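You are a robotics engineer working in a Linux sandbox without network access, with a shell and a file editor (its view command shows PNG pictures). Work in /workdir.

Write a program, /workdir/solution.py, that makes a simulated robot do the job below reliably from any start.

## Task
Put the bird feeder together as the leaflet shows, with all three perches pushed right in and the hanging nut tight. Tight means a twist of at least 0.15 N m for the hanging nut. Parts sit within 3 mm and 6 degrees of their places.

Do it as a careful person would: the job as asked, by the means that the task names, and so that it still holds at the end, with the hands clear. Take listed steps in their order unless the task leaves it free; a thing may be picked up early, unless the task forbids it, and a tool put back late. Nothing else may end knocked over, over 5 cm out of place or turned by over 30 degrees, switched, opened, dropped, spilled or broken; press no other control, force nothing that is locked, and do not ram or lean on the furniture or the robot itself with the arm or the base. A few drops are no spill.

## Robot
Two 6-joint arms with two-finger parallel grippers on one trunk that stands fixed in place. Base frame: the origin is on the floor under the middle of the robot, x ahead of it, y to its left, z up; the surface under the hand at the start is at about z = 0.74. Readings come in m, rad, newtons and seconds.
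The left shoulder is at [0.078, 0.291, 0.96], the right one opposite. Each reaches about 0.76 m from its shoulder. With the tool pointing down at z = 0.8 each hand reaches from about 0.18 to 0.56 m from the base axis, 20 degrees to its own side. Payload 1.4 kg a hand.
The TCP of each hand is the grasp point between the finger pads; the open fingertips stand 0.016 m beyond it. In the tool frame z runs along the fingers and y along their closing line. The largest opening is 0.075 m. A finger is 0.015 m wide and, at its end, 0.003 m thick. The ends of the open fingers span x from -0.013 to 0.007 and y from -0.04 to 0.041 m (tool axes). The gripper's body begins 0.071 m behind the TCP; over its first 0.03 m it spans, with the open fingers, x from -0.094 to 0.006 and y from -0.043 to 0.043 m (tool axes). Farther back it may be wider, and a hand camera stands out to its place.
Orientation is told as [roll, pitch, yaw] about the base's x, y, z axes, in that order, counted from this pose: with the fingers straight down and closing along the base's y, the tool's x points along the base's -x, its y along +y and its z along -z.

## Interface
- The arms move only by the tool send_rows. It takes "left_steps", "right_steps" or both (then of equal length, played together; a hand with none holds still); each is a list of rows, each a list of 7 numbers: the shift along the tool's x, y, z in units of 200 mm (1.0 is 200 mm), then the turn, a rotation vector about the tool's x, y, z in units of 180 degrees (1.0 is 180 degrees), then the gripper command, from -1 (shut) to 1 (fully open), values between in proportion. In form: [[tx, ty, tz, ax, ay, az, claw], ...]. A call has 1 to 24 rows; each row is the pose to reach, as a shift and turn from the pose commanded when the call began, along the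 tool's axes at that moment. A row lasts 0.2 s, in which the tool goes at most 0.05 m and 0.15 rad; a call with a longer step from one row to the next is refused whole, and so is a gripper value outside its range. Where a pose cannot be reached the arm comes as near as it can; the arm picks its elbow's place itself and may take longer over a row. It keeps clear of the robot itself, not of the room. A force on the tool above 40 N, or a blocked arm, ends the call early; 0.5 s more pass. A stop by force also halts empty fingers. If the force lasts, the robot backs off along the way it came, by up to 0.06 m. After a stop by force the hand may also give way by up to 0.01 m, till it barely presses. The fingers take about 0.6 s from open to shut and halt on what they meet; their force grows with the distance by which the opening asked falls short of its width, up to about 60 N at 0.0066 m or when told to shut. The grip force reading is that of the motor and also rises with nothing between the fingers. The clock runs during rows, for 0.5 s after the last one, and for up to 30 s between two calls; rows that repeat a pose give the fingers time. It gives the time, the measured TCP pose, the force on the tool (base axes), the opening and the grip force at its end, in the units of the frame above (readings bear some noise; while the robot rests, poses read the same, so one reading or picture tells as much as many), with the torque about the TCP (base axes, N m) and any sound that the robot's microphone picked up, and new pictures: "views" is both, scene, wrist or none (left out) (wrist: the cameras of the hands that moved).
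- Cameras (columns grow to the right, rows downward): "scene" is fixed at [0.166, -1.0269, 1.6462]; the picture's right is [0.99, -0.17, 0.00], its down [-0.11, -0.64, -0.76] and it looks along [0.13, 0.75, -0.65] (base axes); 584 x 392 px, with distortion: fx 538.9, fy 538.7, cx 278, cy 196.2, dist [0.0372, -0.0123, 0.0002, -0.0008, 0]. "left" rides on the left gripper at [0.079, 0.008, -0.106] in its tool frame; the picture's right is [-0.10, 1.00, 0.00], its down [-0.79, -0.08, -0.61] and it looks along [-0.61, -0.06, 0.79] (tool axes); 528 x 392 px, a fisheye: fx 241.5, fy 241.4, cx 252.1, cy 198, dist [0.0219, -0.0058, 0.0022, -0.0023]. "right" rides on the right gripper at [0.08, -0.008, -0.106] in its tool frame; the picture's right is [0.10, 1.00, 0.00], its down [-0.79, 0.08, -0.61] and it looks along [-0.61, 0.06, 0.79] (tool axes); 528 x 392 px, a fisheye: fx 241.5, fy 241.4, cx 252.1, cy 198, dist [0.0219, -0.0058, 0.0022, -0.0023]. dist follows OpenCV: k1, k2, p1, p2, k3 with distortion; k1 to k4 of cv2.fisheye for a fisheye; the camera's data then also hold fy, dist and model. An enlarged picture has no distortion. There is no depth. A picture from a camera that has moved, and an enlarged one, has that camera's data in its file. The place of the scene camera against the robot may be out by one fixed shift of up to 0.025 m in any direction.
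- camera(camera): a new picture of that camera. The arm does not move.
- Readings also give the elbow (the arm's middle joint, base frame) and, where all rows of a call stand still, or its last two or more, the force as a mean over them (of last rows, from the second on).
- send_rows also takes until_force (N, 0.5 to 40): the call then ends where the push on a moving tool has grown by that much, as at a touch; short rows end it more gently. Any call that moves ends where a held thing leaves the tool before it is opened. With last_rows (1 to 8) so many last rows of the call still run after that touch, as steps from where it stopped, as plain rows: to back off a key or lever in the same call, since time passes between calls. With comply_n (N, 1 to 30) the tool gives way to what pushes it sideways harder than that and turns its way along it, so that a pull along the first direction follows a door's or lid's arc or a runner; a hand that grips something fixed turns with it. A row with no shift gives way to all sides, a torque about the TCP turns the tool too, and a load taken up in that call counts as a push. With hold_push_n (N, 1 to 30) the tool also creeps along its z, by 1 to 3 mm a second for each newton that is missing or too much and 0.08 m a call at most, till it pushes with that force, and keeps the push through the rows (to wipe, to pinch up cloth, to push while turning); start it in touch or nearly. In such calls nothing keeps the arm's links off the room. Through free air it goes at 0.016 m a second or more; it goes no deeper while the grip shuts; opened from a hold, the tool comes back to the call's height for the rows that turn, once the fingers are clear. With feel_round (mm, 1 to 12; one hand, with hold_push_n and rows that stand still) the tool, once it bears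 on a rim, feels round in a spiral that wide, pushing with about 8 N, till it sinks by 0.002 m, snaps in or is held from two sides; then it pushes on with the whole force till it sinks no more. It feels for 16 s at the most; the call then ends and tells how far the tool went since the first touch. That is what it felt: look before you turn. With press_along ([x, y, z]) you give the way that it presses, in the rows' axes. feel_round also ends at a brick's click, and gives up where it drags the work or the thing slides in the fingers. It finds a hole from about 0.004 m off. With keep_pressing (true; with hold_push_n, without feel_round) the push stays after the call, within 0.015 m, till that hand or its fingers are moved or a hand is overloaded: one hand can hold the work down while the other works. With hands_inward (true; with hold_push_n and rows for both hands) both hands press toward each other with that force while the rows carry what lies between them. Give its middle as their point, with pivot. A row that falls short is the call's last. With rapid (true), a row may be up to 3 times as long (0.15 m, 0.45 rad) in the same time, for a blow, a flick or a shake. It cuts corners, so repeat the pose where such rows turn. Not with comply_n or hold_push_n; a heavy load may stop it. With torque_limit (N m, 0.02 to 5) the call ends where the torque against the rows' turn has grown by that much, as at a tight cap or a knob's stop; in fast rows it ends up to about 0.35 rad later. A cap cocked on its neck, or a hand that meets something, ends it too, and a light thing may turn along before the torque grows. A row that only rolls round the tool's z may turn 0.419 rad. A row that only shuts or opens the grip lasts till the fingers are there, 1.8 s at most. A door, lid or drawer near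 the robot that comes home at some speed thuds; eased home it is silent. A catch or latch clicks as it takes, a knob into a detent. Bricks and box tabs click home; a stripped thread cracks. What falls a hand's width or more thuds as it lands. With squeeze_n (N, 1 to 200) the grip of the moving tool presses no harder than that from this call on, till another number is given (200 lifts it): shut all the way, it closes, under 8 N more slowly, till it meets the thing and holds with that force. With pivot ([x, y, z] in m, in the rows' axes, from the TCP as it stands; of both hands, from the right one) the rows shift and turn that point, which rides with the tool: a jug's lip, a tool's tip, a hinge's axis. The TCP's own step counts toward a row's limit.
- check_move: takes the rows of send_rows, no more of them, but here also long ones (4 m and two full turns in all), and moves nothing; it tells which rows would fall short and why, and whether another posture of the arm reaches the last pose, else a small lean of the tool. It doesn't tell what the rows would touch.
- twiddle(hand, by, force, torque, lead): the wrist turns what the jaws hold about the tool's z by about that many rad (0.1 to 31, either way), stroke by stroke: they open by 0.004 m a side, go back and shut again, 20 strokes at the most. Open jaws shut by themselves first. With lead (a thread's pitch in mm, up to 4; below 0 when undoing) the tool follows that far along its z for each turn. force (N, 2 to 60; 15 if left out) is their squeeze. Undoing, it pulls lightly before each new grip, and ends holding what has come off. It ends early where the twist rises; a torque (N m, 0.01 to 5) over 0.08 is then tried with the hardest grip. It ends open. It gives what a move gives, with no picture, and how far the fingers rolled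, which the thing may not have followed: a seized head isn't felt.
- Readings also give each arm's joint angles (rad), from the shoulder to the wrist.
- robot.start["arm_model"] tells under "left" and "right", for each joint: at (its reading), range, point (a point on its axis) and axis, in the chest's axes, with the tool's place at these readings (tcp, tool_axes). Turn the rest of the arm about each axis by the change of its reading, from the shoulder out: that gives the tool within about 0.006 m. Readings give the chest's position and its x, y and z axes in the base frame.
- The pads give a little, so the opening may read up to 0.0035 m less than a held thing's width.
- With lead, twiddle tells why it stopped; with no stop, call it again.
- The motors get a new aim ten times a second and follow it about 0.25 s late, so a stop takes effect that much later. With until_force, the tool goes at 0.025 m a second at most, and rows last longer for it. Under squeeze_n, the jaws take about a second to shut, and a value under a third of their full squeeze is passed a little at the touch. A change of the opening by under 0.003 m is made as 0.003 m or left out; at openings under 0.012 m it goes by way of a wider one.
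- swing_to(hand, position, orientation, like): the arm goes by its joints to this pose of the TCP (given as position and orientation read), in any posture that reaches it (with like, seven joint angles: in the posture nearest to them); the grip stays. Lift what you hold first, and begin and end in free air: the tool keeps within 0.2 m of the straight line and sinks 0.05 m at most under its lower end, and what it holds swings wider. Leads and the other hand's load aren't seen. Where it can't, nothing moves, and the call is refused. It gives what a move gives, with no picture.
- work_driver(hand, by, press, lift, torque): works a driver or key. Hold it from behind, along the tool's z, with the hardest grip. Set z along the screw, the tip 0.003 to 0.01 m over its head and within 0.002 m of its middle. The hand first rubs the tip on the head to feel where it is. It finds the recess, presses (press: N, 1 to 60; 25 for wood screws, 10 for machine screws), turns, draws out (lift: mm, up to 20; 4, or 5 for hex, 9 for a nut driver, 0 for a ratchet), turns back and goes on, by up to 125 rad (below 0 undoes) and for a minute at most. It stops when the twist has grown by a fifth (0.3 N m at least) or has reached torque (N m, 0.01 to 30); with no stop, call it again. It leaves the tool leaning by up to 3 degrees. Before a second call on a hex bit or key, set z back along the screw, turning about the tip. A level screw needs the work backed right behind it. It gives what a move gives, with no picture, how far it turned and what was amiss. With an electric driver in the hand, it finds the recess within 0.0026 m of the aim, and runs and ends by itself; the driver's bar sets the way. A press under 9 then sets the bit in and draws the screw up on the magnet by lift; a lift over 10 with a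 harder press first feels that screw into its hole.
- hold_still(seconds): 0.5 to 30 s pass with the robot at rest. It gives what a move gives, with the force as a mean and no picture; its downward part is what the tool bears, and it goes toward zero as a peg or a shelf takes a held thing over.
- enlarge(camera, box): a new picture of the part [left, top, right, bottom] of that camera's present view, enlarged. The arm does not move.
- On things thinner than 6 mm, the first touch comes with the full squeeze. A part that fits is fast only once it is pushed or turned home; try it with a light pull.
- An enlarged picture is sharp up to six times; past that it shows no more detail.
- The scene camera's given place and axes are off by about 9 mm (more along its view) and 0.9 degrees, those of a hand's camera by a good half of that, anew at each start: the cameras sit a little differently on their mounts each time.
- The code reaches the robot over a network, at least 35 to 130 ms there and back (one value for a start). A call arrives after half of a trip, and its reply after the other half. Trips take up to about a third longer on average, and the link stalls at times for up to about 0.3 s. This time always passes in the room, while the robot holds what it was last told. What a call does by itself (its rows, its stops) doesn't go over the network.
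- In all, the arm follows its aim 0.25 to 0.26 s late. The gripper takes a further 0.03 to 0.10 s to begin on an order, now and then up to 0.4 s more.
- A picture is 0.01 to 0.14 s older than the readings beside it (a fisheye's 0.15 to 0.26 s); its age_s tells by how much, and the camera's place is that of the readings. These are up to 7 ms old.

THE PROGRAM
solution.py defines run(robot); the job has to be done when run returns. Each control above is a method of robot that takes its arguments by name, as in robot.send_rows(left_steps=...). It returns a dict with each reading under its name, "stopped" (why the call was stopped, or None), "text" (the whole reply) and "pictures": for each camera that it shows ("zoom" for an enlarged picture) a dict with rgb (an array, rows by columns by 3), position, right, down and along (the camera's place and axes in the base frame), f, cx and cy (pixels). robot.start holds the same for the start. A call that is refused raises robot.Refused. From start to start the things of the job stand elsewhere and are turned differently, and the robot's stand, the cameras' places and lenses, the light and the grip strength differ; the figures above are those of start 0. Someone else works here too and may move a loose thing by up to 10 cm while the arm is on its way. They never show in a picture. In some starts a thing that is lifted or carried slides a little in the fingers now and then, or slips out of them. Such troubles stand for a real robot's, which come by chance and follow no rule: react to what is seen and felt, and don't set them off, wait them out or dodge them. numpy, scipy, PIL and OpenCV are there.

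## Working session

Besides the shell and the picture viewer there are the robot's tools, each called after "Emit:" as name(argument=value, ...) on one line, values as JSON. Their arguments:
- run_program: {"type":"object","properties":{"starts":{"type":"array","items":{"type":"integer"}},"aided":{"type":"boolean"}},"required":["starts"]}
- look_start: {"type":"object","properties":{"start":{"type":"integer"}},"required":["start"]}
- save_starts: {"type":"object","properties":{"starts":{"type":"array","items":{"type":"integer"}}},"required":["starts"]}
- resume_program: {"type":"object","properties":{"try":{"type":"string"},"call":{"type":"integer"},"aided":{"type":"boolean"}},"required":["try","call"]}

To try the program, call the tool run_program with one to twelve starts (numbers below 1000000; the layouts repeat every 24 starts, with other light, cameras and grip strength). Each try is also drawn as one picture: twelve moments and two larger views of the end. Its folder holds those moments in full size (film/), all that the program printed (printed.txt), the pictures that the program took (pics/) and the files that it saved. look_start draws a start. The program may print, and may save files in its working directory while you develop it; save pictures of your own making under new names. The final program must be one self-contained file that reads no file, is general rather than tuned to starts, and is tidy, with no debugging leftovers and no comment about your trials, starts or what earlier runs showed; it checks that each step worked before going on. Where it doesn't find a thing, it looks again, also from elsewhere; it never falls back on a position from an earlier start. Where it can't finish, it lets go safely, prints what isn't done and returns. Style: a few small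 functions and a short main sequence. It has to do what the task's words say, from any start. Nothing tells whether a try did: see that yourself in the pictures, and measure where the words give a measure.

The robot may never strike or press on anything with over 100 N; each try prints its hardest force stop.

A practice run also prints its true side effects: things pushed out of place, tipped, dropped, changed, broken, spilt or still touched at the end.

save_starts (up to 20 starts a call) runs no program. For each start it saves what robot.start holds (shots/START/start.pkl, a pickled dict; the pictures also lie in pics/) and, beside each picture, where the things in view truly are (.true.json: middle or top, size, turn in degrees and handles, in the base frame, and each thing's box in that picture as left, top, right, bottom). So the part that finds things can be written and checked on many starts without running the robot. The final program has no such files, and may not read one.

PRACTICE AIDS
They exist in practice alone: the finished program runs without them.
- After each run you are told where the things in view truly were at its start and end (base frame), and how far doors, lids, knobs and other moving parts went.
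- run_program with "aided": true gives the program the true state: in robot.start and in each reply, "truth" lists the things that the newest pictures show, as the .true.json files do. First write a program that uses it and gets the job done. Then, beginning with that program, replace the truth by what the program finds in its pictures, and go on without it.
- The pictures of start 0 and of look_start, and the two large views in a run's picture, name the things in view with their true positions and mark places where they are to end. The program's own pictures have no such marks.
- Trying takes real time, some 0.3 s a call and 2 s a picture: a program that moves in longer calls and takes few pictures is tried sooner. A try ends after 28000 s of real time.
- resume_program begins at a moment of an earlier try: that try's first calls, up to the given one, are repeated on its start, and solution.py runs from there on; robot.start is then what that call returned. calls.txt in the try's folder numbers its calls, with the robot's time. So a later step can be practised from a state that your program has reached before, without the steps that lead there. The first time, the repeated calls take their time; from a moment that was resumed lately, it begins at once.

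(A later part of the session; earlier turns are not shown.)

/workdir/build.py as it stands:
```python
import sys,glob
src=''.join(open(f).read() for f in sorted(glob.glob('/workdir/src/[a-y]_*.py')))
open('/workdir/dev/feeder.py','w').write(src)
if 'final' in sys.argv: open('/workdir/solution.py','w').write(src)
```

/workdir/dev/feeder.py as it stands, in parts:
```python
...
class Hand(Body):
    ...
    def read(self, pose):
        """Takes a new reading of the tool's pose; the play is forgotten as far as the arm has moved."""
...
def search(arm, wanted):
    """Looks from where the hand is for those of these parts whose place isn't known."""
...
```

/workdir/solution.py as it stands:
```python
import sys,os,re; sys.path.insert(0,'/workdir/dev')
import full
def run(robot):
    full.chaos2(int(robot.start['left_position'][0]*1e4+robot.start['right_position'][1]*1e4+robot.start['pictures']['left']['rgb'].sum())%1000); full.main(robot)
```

```bash
cd /workdir; ls -la dev src pics | head -80; wc -l src/*.py; for d in runs/083_start101 runs/082_start96 runs/081_start46 runs/068*; do echo $d; ls $d | tr '\n' ' '; ls $d/m 2>/dev/null | wc -l; done; du -sh runs; grep -c "class Strokes\|def least_agreement\|def to_lift\|class Cramped\|def shortest_way" src/*.py
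```

```text
dev:
total 216
drwxr-xr-x 3 agent agent   4096 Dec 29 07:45 .
drwxr-xr-x 9 agent agent   4096 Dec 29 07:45 ..
drwxr-xr-x 2 agent agent   4096 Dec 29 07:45 __pycache__
-rw-r--r-- 1 agent agent   1920 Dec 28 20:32 bias.py
-rw-r--r-- 1 agent agent    371 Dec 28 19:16 ed.py
-rw-r--r-- 1 agent agent   1885 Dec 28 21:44 exp_drop.py
-rw-r--r-- 1 agent agent   2232 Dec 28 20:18 exp_wig.py
-rw-r--r-- 1 agent agent   4833 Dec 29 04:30 fake.py
-rw-r--r-- 1 agent agent 105844 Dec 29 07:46 feeder.py
-rw-r--r-- 1 agent agent   6563 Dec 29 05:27 full.py
-rw-r--r-- 1 agent agent   7532 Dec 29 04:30 harness.py
-rw-r--r-- 1 agent agent   2737 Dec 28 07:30 kin.py
-rw-r--r-- 1 agent agent   3176 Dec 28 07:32 mot.py
-rw-r--r-- 1 agent agent   1362 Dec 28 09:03 plot.py
-rw-r--r-- 1 agent agent   1420 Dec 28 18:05 selfcol.py
-rw-r--r-- 1 agent agent   2499 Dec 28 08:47 sfit.py
-rw-r--r-- 1 agent agent   4677 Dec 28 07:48 shapes.py
-rw-r--r-- 1 agent agent    978 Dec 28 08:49 t_collar.py
-rw-r--r-- 1 agent agent   1032 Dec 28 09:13 t_fing.py
-rw-r--r-- 1 agent agent    788 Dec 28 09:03 t_fric.py
-rw-r--r-- 1 agent agent    560 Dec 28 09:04 t_fric2.py
-rw-r--r-- 1 agent agent   8985 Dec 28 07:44 vis.py
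-rw-r--r-- 1 agent agent     91 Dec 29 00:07 wrapper.py

pics:
total 7428
drwxr-xr-x 2 agent agent    4096 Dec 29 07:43 .
drwxr-xr-x 9 agent agent    4096 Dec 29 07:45 ..
-rw-r--r-- 1 agent agent  761090 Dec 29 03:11 m.png
-rw-r--r-- 1 agent agent 1722039 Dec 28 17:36 m1.png
-rw-r--r-- 1 agent agent 1109445 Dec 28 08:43 m2.png
-rw-r--r-- 1 agent agent 4001159 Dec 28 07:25 scenes.png

src:
total 128
drwxr-xr-x 2 agent agent  4096 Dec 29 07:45 .
drwxr-xr-x 9 agent agent  4096 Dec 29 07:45 ..
-rw-r--r-- 1 agent agent 13823 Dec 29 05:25 a_geometry.py
-rw-r--r-- 1 agent agent 11133 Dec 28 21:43 b_belief.py
-rw-r--r-- 1 agent agent 13560 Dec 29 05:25 c_vision.py
-rw-r--r-- 1 agent agent 18856 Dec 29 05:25 d_arm.py
-rw-r--r-- 1 agent agent 17239 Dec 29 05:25 e_look.py
-rw-r--r-- 1 agent agent 15076 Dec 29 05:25 f_handle.py
-rw-r--r-- 1 agent agent 13243 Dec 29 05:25 g_perch.py
-rw-r--r-- 1 agent agent  2914 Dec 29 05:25 h_job.py
   292 src/a_geometry.py
   235 src/b_belief.py
   231 src/c_vision.py
   328 src/d_arm.py
   344 src/e_look.py
   309 src/f_handle.py
   285 src/g_perch.py
    72 src/h_job.py
  2096 total
runs/083_start101
m 0
runs/082_start96
m 0
runs/081_start46
calls.txt ck_end.pkl ck_s0.pkl film.png log.txt m printed.txt solution.py 180
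runs/068_start29
calls.txt film.png printed.txt solution.py 0
2.1G	runs
src/a_geometry.py:1
src/b_belief.py:0
src/c_vision.py:0
src/d_arm.py:1
src/e_look.py:1
src/f_handle.py:1
src/g_perch.py:1
src/h_job.py:0
```

```bash
cd /workdir; cat > dev/lint.py <<'E'
import ast,re,collections,sys,builtins
src=open('/workdir/dev/feeder.py').read(); T=ast.parse(src)
for i,l in enumerate(src.split('\n'),1):
    if len(l)>120: print('long',i,len(l),l.strip()[:60])
    if l!=l.rstrip(): print('trail',i)
words=collections.Counter(re.findall(r'[A-Za-z_]\w*',re.sub(r'#.*','',re.sub(r'""".*?"""','',src,flags=re.S))))
print('once',[w for w,c in words.items() if c==1 and re.search(r'(def |class |^|, |self\.)'+w+r'\b(\(| =|,|:)',src,flags=re.M) and not re.search(r'(np|cv2|dice|Rotation|linalg)\.'+w,src)])
for f in ast.walk(T):
    if isinstance(f,ast.FunctionDef):
        st={n.id for n in ast.walk(f) if isinstance(n,ast.Name) and isinstance(n.ctx,ast.Store)}|{a.arg for a in f.args.args}
        ld={n.id for n in ast.walk(f) if isinstance(n,ast.Name) and isinstance(n.ctx,ast.Load)}
        if st-ld-{'_','self','score','eye'}: print('unused',f.name,st-ld-{'_','self'})
        if f.end_lineno-f.lineno>30: print('big',f.name,f.end_lineno-f.lineno)
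top={n.id for n in ast.walk(T) if isinstance(n,ast.Name) and isinstance(n.ctx,ast.Store)}|{n.name for n in ast.walk(T) if isinstance(n,(ast.FunctionDef,ast.ClassDef))}|{a.arg for a in ast.walk(T) if isinstance(a,ast.arg)}|{(a.asname or a.name) for a in ast.walk(T) if isinstance(a,ast.alias)}|set(dir(builtins))|{'why'}
print('undefined',{n.id for n in ast.walk(T) if isinstance(n,ast.Name)}-top,len(src.split('\n')),'lines')
E
python3 build.py final; python3 dev/lint.py; mkdir -p keep; cp solution.py keep/v1.py; cp -r src keep/src_v1; timeout 200 python3 dev/fake.py 33 | cut -c1-200
```

```text
once ['run']
big measure 32
undefined set() 2097 lines
9 con:L0.37 col:L0.59 per:R0.25 per:L0.22 [dish>0.33,0.07] per:R0.20 tub:L1.00 roo:R0.71 nut:R0.35 turn:0.58 | 307 calls 14s
```

Emit:
run_program(starts=[120,123,125,127,128,131,132,133,136,137,139,140])

```text
start 120: the program ran to its end; ended at 1346 s after 799 calls; force stops 0; side effects: none; picture: runs/084_start120/film.png
truly, at the start (base frame, m): feeder dish middle [0.334, 0.093, 0.84], turned 38.0 degrees; seed cone middle [0.229, -0.104, 0.762], turned -49.0 degrees; port collar middle [0.272, 0.285, 0.778], turned 141.0 degrees; perch middle [0.317, -0.204, 0.763], turned -89.0 degrees; perch middle [0.318, -0.264, 0.763], turned -89.0 degrees; perch middle [0.32, -0.324, 0.763], turned -89.0 degrees; seed tube middle [0.397, 0.308, 0.791], turned 46.0 degrees; feeder roof middle [0.456, -0.24, 0.765], turned -60.0 degrees; hanging nut middle [0.481, -0.41, 0.758], turned 156.0 degrees; bird feeder parts board middle [0.381, -0.032, 0.751], turned -89.0 degrees; bird feeder leaflet middle [0.717, 0.027, 0.873], turned -84.0 degrees
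truly, at the end (base frame, m): feeder dish middle [0.364, -0.061, 0.84], turned 87.0 degrees; seed cone middle [0.364, -0.061, 0.776], turned 46.0 degrees; port collar middle [0.359, -0.067, 0.792], turned -33.0 degrees; perch middle [0.334, 0.0, 0.785], turned -149.0 degrees; perch middle [0.431, -0.065, 0.785], turned 82.0 degrees; perch middle [0.327, -0.116, 0.785], turned -33.0 degrees; seed tube middle [0.363, -0.06, 0.855], turned -35.0 degrees; feeder roof middle [0.363, -0.061, 0.905], turned -64.0 degrees; hanging nut middle [0.364, -0.061, 0.943], turned 48.0 degrees; bird feeder parts board middle [0.381, -0.032, 0.751], turned -89.0 degrees
trouble: the right arm did not get there
trouble: the perch slipped out

start 123: the program ran to its end; ended at 1232 s after 779 calls; force stops 0; side effects: none; picture: runs/084_start123/film.png
truly, at the start (base frame, m): feeder dish middle [0.39, -0.004, 0.84], turned 7.0 degrees; seed cone middle [0.362, 0.273, 0.762], turned -144.0 degrees; port collar middle [0.452, 0.471, 0.778], turned -168.0 degrees; perch middle [0.41, -0.11, 0.763], turned -91.0 degrees; perch middle [0.409, -0.17, 0.763], turned -91.0 degrees; perch middle [0.408, -0.23, 0.763], turned -91.0 degrees; seed tube middle [0.508, 0.332, 0.791], turned -131.0 degrees; feeder roof middle [0.574, -0.097, 0.765], turned 131.0 degrees; hanging nut middle [0.582, -0.3, 0.758], turned 124.0 degrees; coffee bean beaker middle [0.49, -0.7, 0.92], turned 90.0 degrees; bird feeder parts board middle [0.481, 0.059, 0.751], turned -91.0 degrees; sponge middle [0.635, -0.605, 0.896]
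truly, at the end (base frame, m): feeder dish middle [0.357, 0.116, 0.84], turned -152.0 degrees; port collar middle [0.366, 0.117, 0.792], turned 88.0 degrees; perch middle [0.325, 0.176, 0.785], turned -150.0 degrees; perch middle [0.424, 0.114, 0.785], turned 86.0 degrees; perch middle [0.321, 0.061, 0.785], turned -33.0 degrees; seed tube middle [0.357, 0.117, 0.855], turned 103.0 degrees; feeder roof middle [0.356, 0.117, 0.905], turned -172.0 degrees; hanging nut middle [0.357, 0.116, 0.943], turned 26.0 degrees; bird feeder parts board middle [0.481, 0.059, 0.751], turned -91.0 degrees; coffee bean beaker middle [0.49, -0.7, 0.92], turned 90.0 degrees; sponge middle [0.635, -0.605, 0.896]

start 125: the program ran to its end; ended at 1451 s after 891 calls; force stops 0; side effects: none; picture: runs/084_start125/film.png
truly, at the start (base frame, m): feeder dish middle [0.429, 0.022, 0.84], turned -77.0 degrees; seed cone middle [0.539, 0.238, 0.762], turned 87.0 degrees; port collar middle [0.327, 0.385, 0.778], turned -99.0 degrees; perch middle [0.318, -0.155, 0.763], turned -90.0 degrees; perch middle [0.318, -0.215, 0.763], turned -90.0 degrees; perch middle [0.317, -0.275, 0.763], turned -90.0 degrees; seed tube middle [0.266, 0.276, 0.791], turned 69.0 degrees; feeder roof middle [0.439, -0.198, 0.765], turned 99.0 degrees; hanging nut middle [0.402, -0.324, 0.758], turned -17.0 degrees; bird feeder parts board middle [0.388, 0.014, 0.751], turned -90.0 degrees
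truly, at the end (base frame, m): feeder dish middle [0.294, -0.046, 0.84], turned -128.0 degrees; seed cone middle [0.293, -0.046, 0.776], turned 12.0 degrees; port collar middle [0.293, -0.054, 0.792], turned -8.0 degrees; perch middle [0.241, -0.004, 0.785], turned -130.0 degrees; perch middle [0.356, -0.02, 0.785], turned 115.0 degrees; perch middle [0.285, -0.112, 0.785], turned -7.0 degrees; seed tube middle [0.294, -0.046, 0.855], turned -86.0 degrees; feeder roof middle [0.294, -0.047, 0.905], turned -179.0 degrees; hanging nut middle [0.294, -0.046, 0.943], turned 133.0 degrees; sponge middle [0.535, -0.655, 0.896]; bird feeder parts board middle [0.388, 0.014, 0.751], turned -90.0 degrees; coffee bean beaker middle [0.39, -0.75, 0.92], turned 90.0 degrees

start 127: the program ran to its end; ended at 1278 s after 799 calls; force stops 0; side effects: none; picture: runs/084_start127/film.png
truly, at the start (base frame, m): feeder dish middle [0.468, -0.047, 0.84], turned 101.0 degrees; seed cone middle [0.43, 0.069, 0.762], turned -3.0 degrees; port collar middle [0.388, 0.165, 0.778], turned -107.0 degrees; perch middle [0.47, -0.25, 0.763], turned -90.0 degrees; perch middle [0.47, -0.31, 0.763], turned -90.0 degrees; perch middle [0.471, -0.37, 0.763], turned -90.0 degrees; seed tube middle [0.563, 0.142, 0.791], turned 158.0 degrees; feeder roof middle [0.633, -0.025, 0.765], turned -82.0 degrees; hanging nut middle [0.575, -0.397, 0.758], turned -134.0 degrees; bird feeder parts board middle [0.538, -0.08, 0.751], turned -90.0 degrees
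truly, at the end (base frame, m): feeder dish middle [0.45, -0.145, 0.84], turned -138.0 degrees; seed cone middle [0.45, -0.144, 0.776], turned 71.0 degrees; port collar middle [0.458, -0.143, 0.792], turned 102.0 degrees; perch middle [0.428, -0.209, 0.785], turned -20.0 degrees; perch middle [0.516, -0.132, 0.785], turned 100.0 degrees; perch middle [0.405, -0.095, 0.785], turned -137.0 degrees; seed tube middle [0.45, -0.145, 0.855], turned 8.0 degrees; feeder roof middle [0.45, -0.144, 0.905], turned -29.0 degrees; hanging nut middle [0.45, -0.145, 0.943], turned 114.0 degrees; bird feeder parts board middle [0.538, -0.08, 0.751], turned -90.0 degrees
trouble: the nut slipped out

start 128: the program ran to its end; ended at 1236 s after 758 calls; force stops 0; side effects: none; picture: runs/084_start128/film.png
truly, at the start (base frame, m): feeder dish middle [0.407, -0.002, 0.84], turned -90.0 degrees; seed cone middle [0.361, 0.169, 0.762], turned 133.0 degrees; port collar middle [0.289, 0.284, 0.778], turned 103.0 degrees; perch middle [0.319, -0.173, 0.763], turned -90.0 degrees; perch middle [0.32, -0.233, 0.763], turned -90.0 degrees; perch middle [0.32, -0.293, 0.763], turned -90.0 degrees; seed tube middle [0.474, 0.31, 0.791], turned 110.0 degrees; feeder roof middle [0.245, 0.015, 0.765], turned -120.0 degrees; hanging nut middle [0.525, -0.381, 0.758], turned 7.0 degrees; bird feeder parts board middle [0.387, -0.002, 0.751], turned -90.0 degrees; bird feeder leaflet middle [0.709, 0.048, 0.873], turned -95.0 degrees
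truly, at the end (base frame, m): feeder dish middle [0.309, 0.143, 0.84], turned 164.0 degrees; port collar middle [0.311, 0.152, 0.792], turned 164.0 degrees; perch middle [0.327, 0.208, 0.785], turned 169.0 degrees; perch middle [0.244, 0.127, 0.785], turned -80.0 degrees; perch middle [0.356, 0.095, 0.785], turned 43.0 degrees; seed tube middle [0.309, 0.144, 0.855], turned 5.0 degrees; feeder roof middle [0.31, 0.143, 0.905], turned -146.0 degrees; hanging nut middle [0.309, 0.143, 0.943], turned 149.0 degrees; sponge middle [0.535, -0.655, 0.896]; bird feeder parts board middle [0.387, -0.002, 0.751], turned -90.0 degrees; coffee bean beaker middle [0.39, -0.75, 0.92], turned 90.0 degrees
trouble: the collar slipped out

start 131: the program ran to its end; ended at 1327 s after 836 calls; force stops 0; side effects: none; picture: runs/084_start131/film.png
truly, at the start (base frame, m): feeder dish middle [0.409, 0.097, 0.84], turned -91.0 degrees; seed cone middle [0.21, 0.181, 0.759], turned 5.0 degrees; port collar middle [0.51, 0.279, 0.778], turned -123.0 degrees; perch middle [0.317, -0.071, 0.763], turned -91.0 degrees; perch middle [0.316, -0.131, 0.763], turned -91.0 degrees; perch middle [0.314, -0.191, 0.763], turned -91.0 degrees; seed tube middle [0.344, 0.455, 0.791], turned 146.0 degrees; feeder roof middle [0.249, 0.023, 0.765], turned -107.0 degrees; hanging nut middle [0.462, -0.238, 0.758], turned 164.0 degrees; bird feeder parts board middle [0.389, 0.098, 0.751], turned -91.0 degrees
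truly, at the end (base frame, m): feeder dish middle [0.432, 0.24, 0.84], turned 151.0 degrees; port collar middle [0.435, 0.248, 0.792], turned 151.0 degrees; perch middle [0.364, 0.24, 0.785], turned -93.0 degrees; perch middle [0.464, 0.299, 0.785], turned 150.0 degrees; perch middle [0.466, 0.183, 0.785], turned 31.0 degrees; seed tube middle [0.432, 0.24, 0.855], turned 85.0 degrees; feeder roof middle [0.432, 0.24, 0.905], turned -52.0 degrees; hanging nut middle [0.432, 0.24, 0.943], turned 89.0 degrees; sponge middle [0.535, -0.555, 0.896]; coffee bean beaker middle [0.39, -0.65, 0.92], turned 90.0 degrees; bird feeder parts board middle [0.389, 0.098, 0.751], turned -91.0 degrees
trouble: the roof slipped out

start 132: the program ran to its end; ended at 1367 s after 793 calls; force stops 0; side effects: none; picture: runs/084_start132/film.png
truly, at the start (base frame, m): feeder dish middle [0.385, 0.001, 0.84], turned 12.0 degrees; seed cone middle [0.211, -0.152, 0.76], turned -88.0 degrees; port collar middle [0.47, 0.154, 0.778], turned 164.0 degrees; perch middle [0.321, -0.215, 0.763], turned -90.0 degrees; perch middle [0.321, -0.275, 0.763], turned -90.0 degrees; perch middle [0.321, -0.335, 0.763], turned -90.0 degrees; seed tube middle [0.225, 0.007, 0.791], turned 72.0 degrees; feeder roof middle [0.493, -0.262, 0.765], turned 153.0 degrees; hanging nut middle [0.529, -0.416, 0.758], turned 57.0 degrees; bird feeder parts board middle [0.39, -0.045, 0.751], turned -90.0 degrees
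truly, at the end (base frame, m): feeder dish middle [0.368, 0.005, 0.84], turned -100.0 degrees; port collar middle [0.372, -0.003, 0.792], turned 20.0 degrees; perch middle [0.412, 0.056, 0.785], turned 139.0 degrees; perch middle [0.303, 0.016, 0.785], turned -99.0 degrees; perch middle [0.392, -0.059, 0.785], turned 19.0 degrees; seed tube middle [0.369, 0.004, 0.855], turned -93.0 degrees; feeder roof middle [0.369, 0.005, 0.905], turned -134.0 degrees; hanging nut middle [0.368, 0.005, 0.943], turned 144.0 degrees; bird feeder parts board middle [0.39, -0.045, 0.751], turned -90.0 degrees

start 133: the program ran to its end; ended at 1320 s after 826 calls; force stops 0; side effects: none; picture: runs/084_start133/film.png
truly, at the start (base frame, m): feeder dish middle [0.483, -0.054, 0.84], turned 81.0 degrees; seed cone middle [0.358, 0.017, 0.762], turned 94.0 degrees; port collar middle [0.509, 0.14, 0.778], turned 49.0 degrees; perch middle [0.422, -0.223, 0.763], turned -90.0 degrees; perch middle [0.422, -0.283, 0.763], turned -90.0 degrees; perch middle [0.422, -0.343, 0.763], turned -90.0 degrees; seed tube middle [0.519, 0.337, 0.791], turned 134.0 degrees; feeder roof middle [0.654, -0.381, 0.765], turned 87.0 degrees; hanging nut middle [0.509, -0.455, 0.758], turned 135.0 degrees; bird feeder parts board middle [0.489, -0.052, 0.751], turned -90.0 degrees
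truly, at the end (base frame, m): feeder dish middle [0.402, 0.07, 0.84], turned 0.0 degrees; port collar middle [0.409, 0.075, 0.792], turned 120.0 degrees; perch middle [0.343, 0.104, 0.785], turned -119.0 degrees; perch middle [0.46, 0.103, 0.785], turned 120.0 degrees; perch middle [0.401, 0.003, 0.785], turned -2.0 degrees; seed tube middle [0.402, 0.07, 0.855], turned 163.0 degrees; feeder roof middle [0.401, 0.07, 0.905], turned 135.0 degrees; hanging nut middle [0.402, 0.07, 0.943], turned 29.0 degrees; bird feeder parts board middle [0.489, -0.052, 0.751], turned -90.0 degrees
trouble: the left arm was stopped: stopped in row 1 (left hand): the held thing left the tool; the commanded pose is now the measured one

start 136: the program ran to its end; ended at 1325 s after 784 calls; force stops 0; side effects: none; picture: runs/084_start136/film.png
truly, at the start (base frame, m): feeder dish middle [0.252, 0.068, 0.84], turned -42.0 degrees; seed cone middle [0.244, 0.321, 0.762], turned 158.0 degrees; port collar middle [0.449, 0.221, 0.778], turned 99.0 degrees; perch middle [0.263, -0.094, 0.763], turned -90.0 degrees; perch middle [0.263, -0.154, 0.763], turned -90.0 degrees; perch middle [0.262, -0.214, 0.763], turned -90.0 degrees; seed tube middle [0.381, 0.42, 0.791], turned -155.0 degrees; feeder roof middle [0.447, -0.11, 0.765], turned 99.0 degrees; hanging nut middle [0.294, -0.253, 0.758], turned -88.0 degrees; bird feeder parts board middle [0.333, 0.076, 0.751], turned -90.0 degrees; bird feeder leaflet middle [0.645, 0.135, 0.873], turned -96.0 degrees
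truly, at the end (base frame, m): feeder dish middle [0.297, 0.043, 0.84], turned -148.0 degrees; port collar middle [0.294, 0.036, 0.792], turned -28.0 degrees; perch middle [0.365, 0.047, 0.785], turned 92.0 degrees; perch middle [0.262, 0.1, 0.785], turned -149.0 degrees; perch middle [0.267, -0.016, 0.785], turned -28.0 degrees; seed tube middle [0.298, 0.043, 0.855], turned 7.0 degrees; feeder roof middle [0.298, 0.043, 0.905], turned 142.0 degrees; hanging nut middle [0.297, 0.043, 0.943], turned 141.0 degrees; sponge middle [0.485, -0.605, 0.896]; bird feeder parts board middle [0.333, 0.076, 0.751], turned -90.0 degrees; coffee bean beaker middle [0.34, -0.7, 0.92], turned 90.0 degrees; bird feeder leaflet middle [0.645, 0.135, 0.873], turned -96.0 degrees

start 137: the program ran to its end; ended at 1170 s after 707 calls; force stops 0; side effects: none; picture: runs/084_start137/film.png
truly, at the start (base frame, m): feeder dish middle [0.35, -0.005, 0.84], turned -22.0 degrees; seed cone middle [0.235, 0.237, 0.762], turned -46.0 degrees; port collar middle [0.376, 0.194, 0.778], turned 0.0 degrees; perch middle [0.271, -0.165, 0.763], turned -90.0 degrees; perch middle [0.271, -0.225, 0.763], turned -90.0 degrees; perch middle [0.271, -0.285, 0.763], turned -90.0 degrees; seed tube middle [0.312, 0.357, 0.791], turned 167.0 degrees; feeder roof middle [0.443, -0.196, 0.765], turned -131.0 degrees; hanging nut middle [0.373, -0.318, 0.758], turned 144.0 degrees; bird feeder parts board middle [0.34, 0.005, 0.751], turned -90.0 degrees; bird feeder leaflet middle [0.653, 0.018, 0.873], turned -87.0 degrees
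truly, at the end (base frame, m): feeder dish middle [0.293, 0.039, 0.84], turned -144.0 degrees; port collar middle [0.289, 0.046, 0.792], turned -144.0 degrees; perch middle [0.255, 0.094, 0.785], turned -148.0 degrees; perch middle [0.36, 0.047, 0.785], turned 100.0 degrees; perch middle [0.267, -0.022, 0.785], turned -20.0 degrees; seed tube middle [0.294, 0.039, 0.855], turned 53.0 degrees; feeder roof middle [0.294, 0.038, 0.905], turned -27.0 degrees; hanging nut middle [0.293, 0.039, 0.943], turned 152.0 degrees; sponge middle [0.485, -0.655, 0.896]; bird feeder parts board middle [0.34, 0.005, 0.751], turned -90.0 degrees; coffee bean beaker middle [0.34, -0.75, 0.92], turned 90.0 degrees

start 139: the program ran to its end; ended at 1155 s after 729 calls; force stops 0; side effects: none; picture: runs/084_start139/film.png
truly, at the start (base frame, m): feeder dish middle [0.476, 0.033, 0.84], turned -80.0 degrees; seed cone middle [0.312, -0.048, 0.762], turned 103.0 degrees; port collar middle [0.355, 0.303, 0.778], turned -82.0 degrees; perch middle [0.371, -0.165, 0.763], turned -90.0 degrees; perch middle [0.371, -0.225, 0.763], turned -90.0 degrees; perch middle [0.371, -0.285, 0.763], turned -90.0 degrees; seed tube middle [0.335, 0.069, 0.791], turned -120.0 degrees; feeder roof middle [0.613, -0.301, 0.765], turned 150.0 degrees; hanging nut middle [0.445, -0.358, 0.758], turned -26.0 degrees; bird feeder parts board middle [0.44, 0.005, 0.751], turned -90.0 degrees
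truly, at the end (base frame, m): feeder dish middle [0.382, 0.075, 0.84], turned -142.0 degrees; port collar middle [0.377, 0.082, 0.792], turned -141.0 degrees; perch middle [0.449, 0.086, 0.785], turned 100.0 degrees; perch middle [0.341, 0.129, 0.785], turned -141.0 degrees; perch middle [0.359, 0.013, 0.785], turned -21.0 degrees; seed tube middle [0.382, 0.075, 0.855], turned -171.0 degrees; feeder roof middle [0.382, 0.076, 0.905], turned 137.0 degrees; hanging nut middle [0.382, 0.075, 0.943], turned 156.0 degrees; bird feeder parts board middle [0.44, 0.005, 0.751], turned -90.0 degrees; sponge middle [0.585, -0.655, 0.896]; coffee bean beaker middle [0.44, -0.75, 0.92], turned 90.0 degrees

start 140: the program ran to its end; ended at 1265 s after 717 calls; force stops 0; side effects: none; picture: runs/084_start140/film.png
truly, at the start (base frame, m): feeder dish middle [0.263, 0.059, 0.84], turned -37.0 degrees; seed cone middle [0.444, 0.092, 0.762], turned -32.0 degrees; port collar middle [0.366, 0.421, 0.778], turned 50.0 degrees; perch middle [0.271, -0.115, 0.763], turned -90.0 degrees; perch middle [0.271, -0.175, 0.763], turned -90.0 degrees; perch middle [0.271, -0.235, 0.763], turned -90.0 degrees; seed tube middle [0.26, 0.306, 0.791], turned 95.0 degrees; feeder roof middle [0.399, -0.138, 0.765], turned 47.0 degrees; hanging nut middle [0.366, -0.338, 0.758], turned -61.0 degrees; bird feeder parts board middle [0.34, 0.055, 0.751], turned -90.0 degrees; bird feeder leaflet middle [0.672, 0.054, 0.873], turned -95.0 degrees
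truly, at the end (base frame, m): feeder dish middle [0.371, 0.009, 0.84], turned 80.0 degrees; port collar middle [0.366, 0.003, 0.792], turned -40.0 degrees; perch middle [0.437, -0.003, 0.785], turned 80.0 degrees; perch middle [0.349, 0.073, 0.785], turned -163.0 degrees; perch middle [0.328, -0.042, 0.785], turned -36.0 degrees; seed tube middle [0.371, 0.01, 0.855], turned -36.0 degrees; feeder roof middle [0.371, 0.01, 0.905], turned 118.0 degrees; hanging nut middle [0.371, 0.009, 0.943], turned 178.0 degrees; sponge middle [0.485, -0.605, 0.896]; bird feeder parts board middle [0.34, 0.055, 0.751], turned -90.0 degrees; coffee bean beaker middle [0.34, -0.7, 0.92], turned 90.0 degrees
```

```bash
cd /workdir && ls && cmp solution.py keep/v1.py && echo same && wc -l solution.py src/*.py && ls runs | tail -15
```

```text
__pycache__
build.py
dev
keep
last.sh
mont.py
ov.py
pics
runs
shots
solution.py
src
start0
sum.sh
same
  2096 solution.py
   292 src/a_geometry.py
   235 src/b_belief.py
   231 src/c_vision.py
   328 src/d_arm.py
   344 src/e_look.py
   309 src/f_handle.py
   285 src/g_perch.py
    72 src/h_job.py
  4192 total
083_start116
083_start119
083_start99
084_start120
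084_start123
084_start125
084_start127
084_start128
084_start131
084_start132
084_start133
084_start136
084_start137
084_start139
084_start140
```

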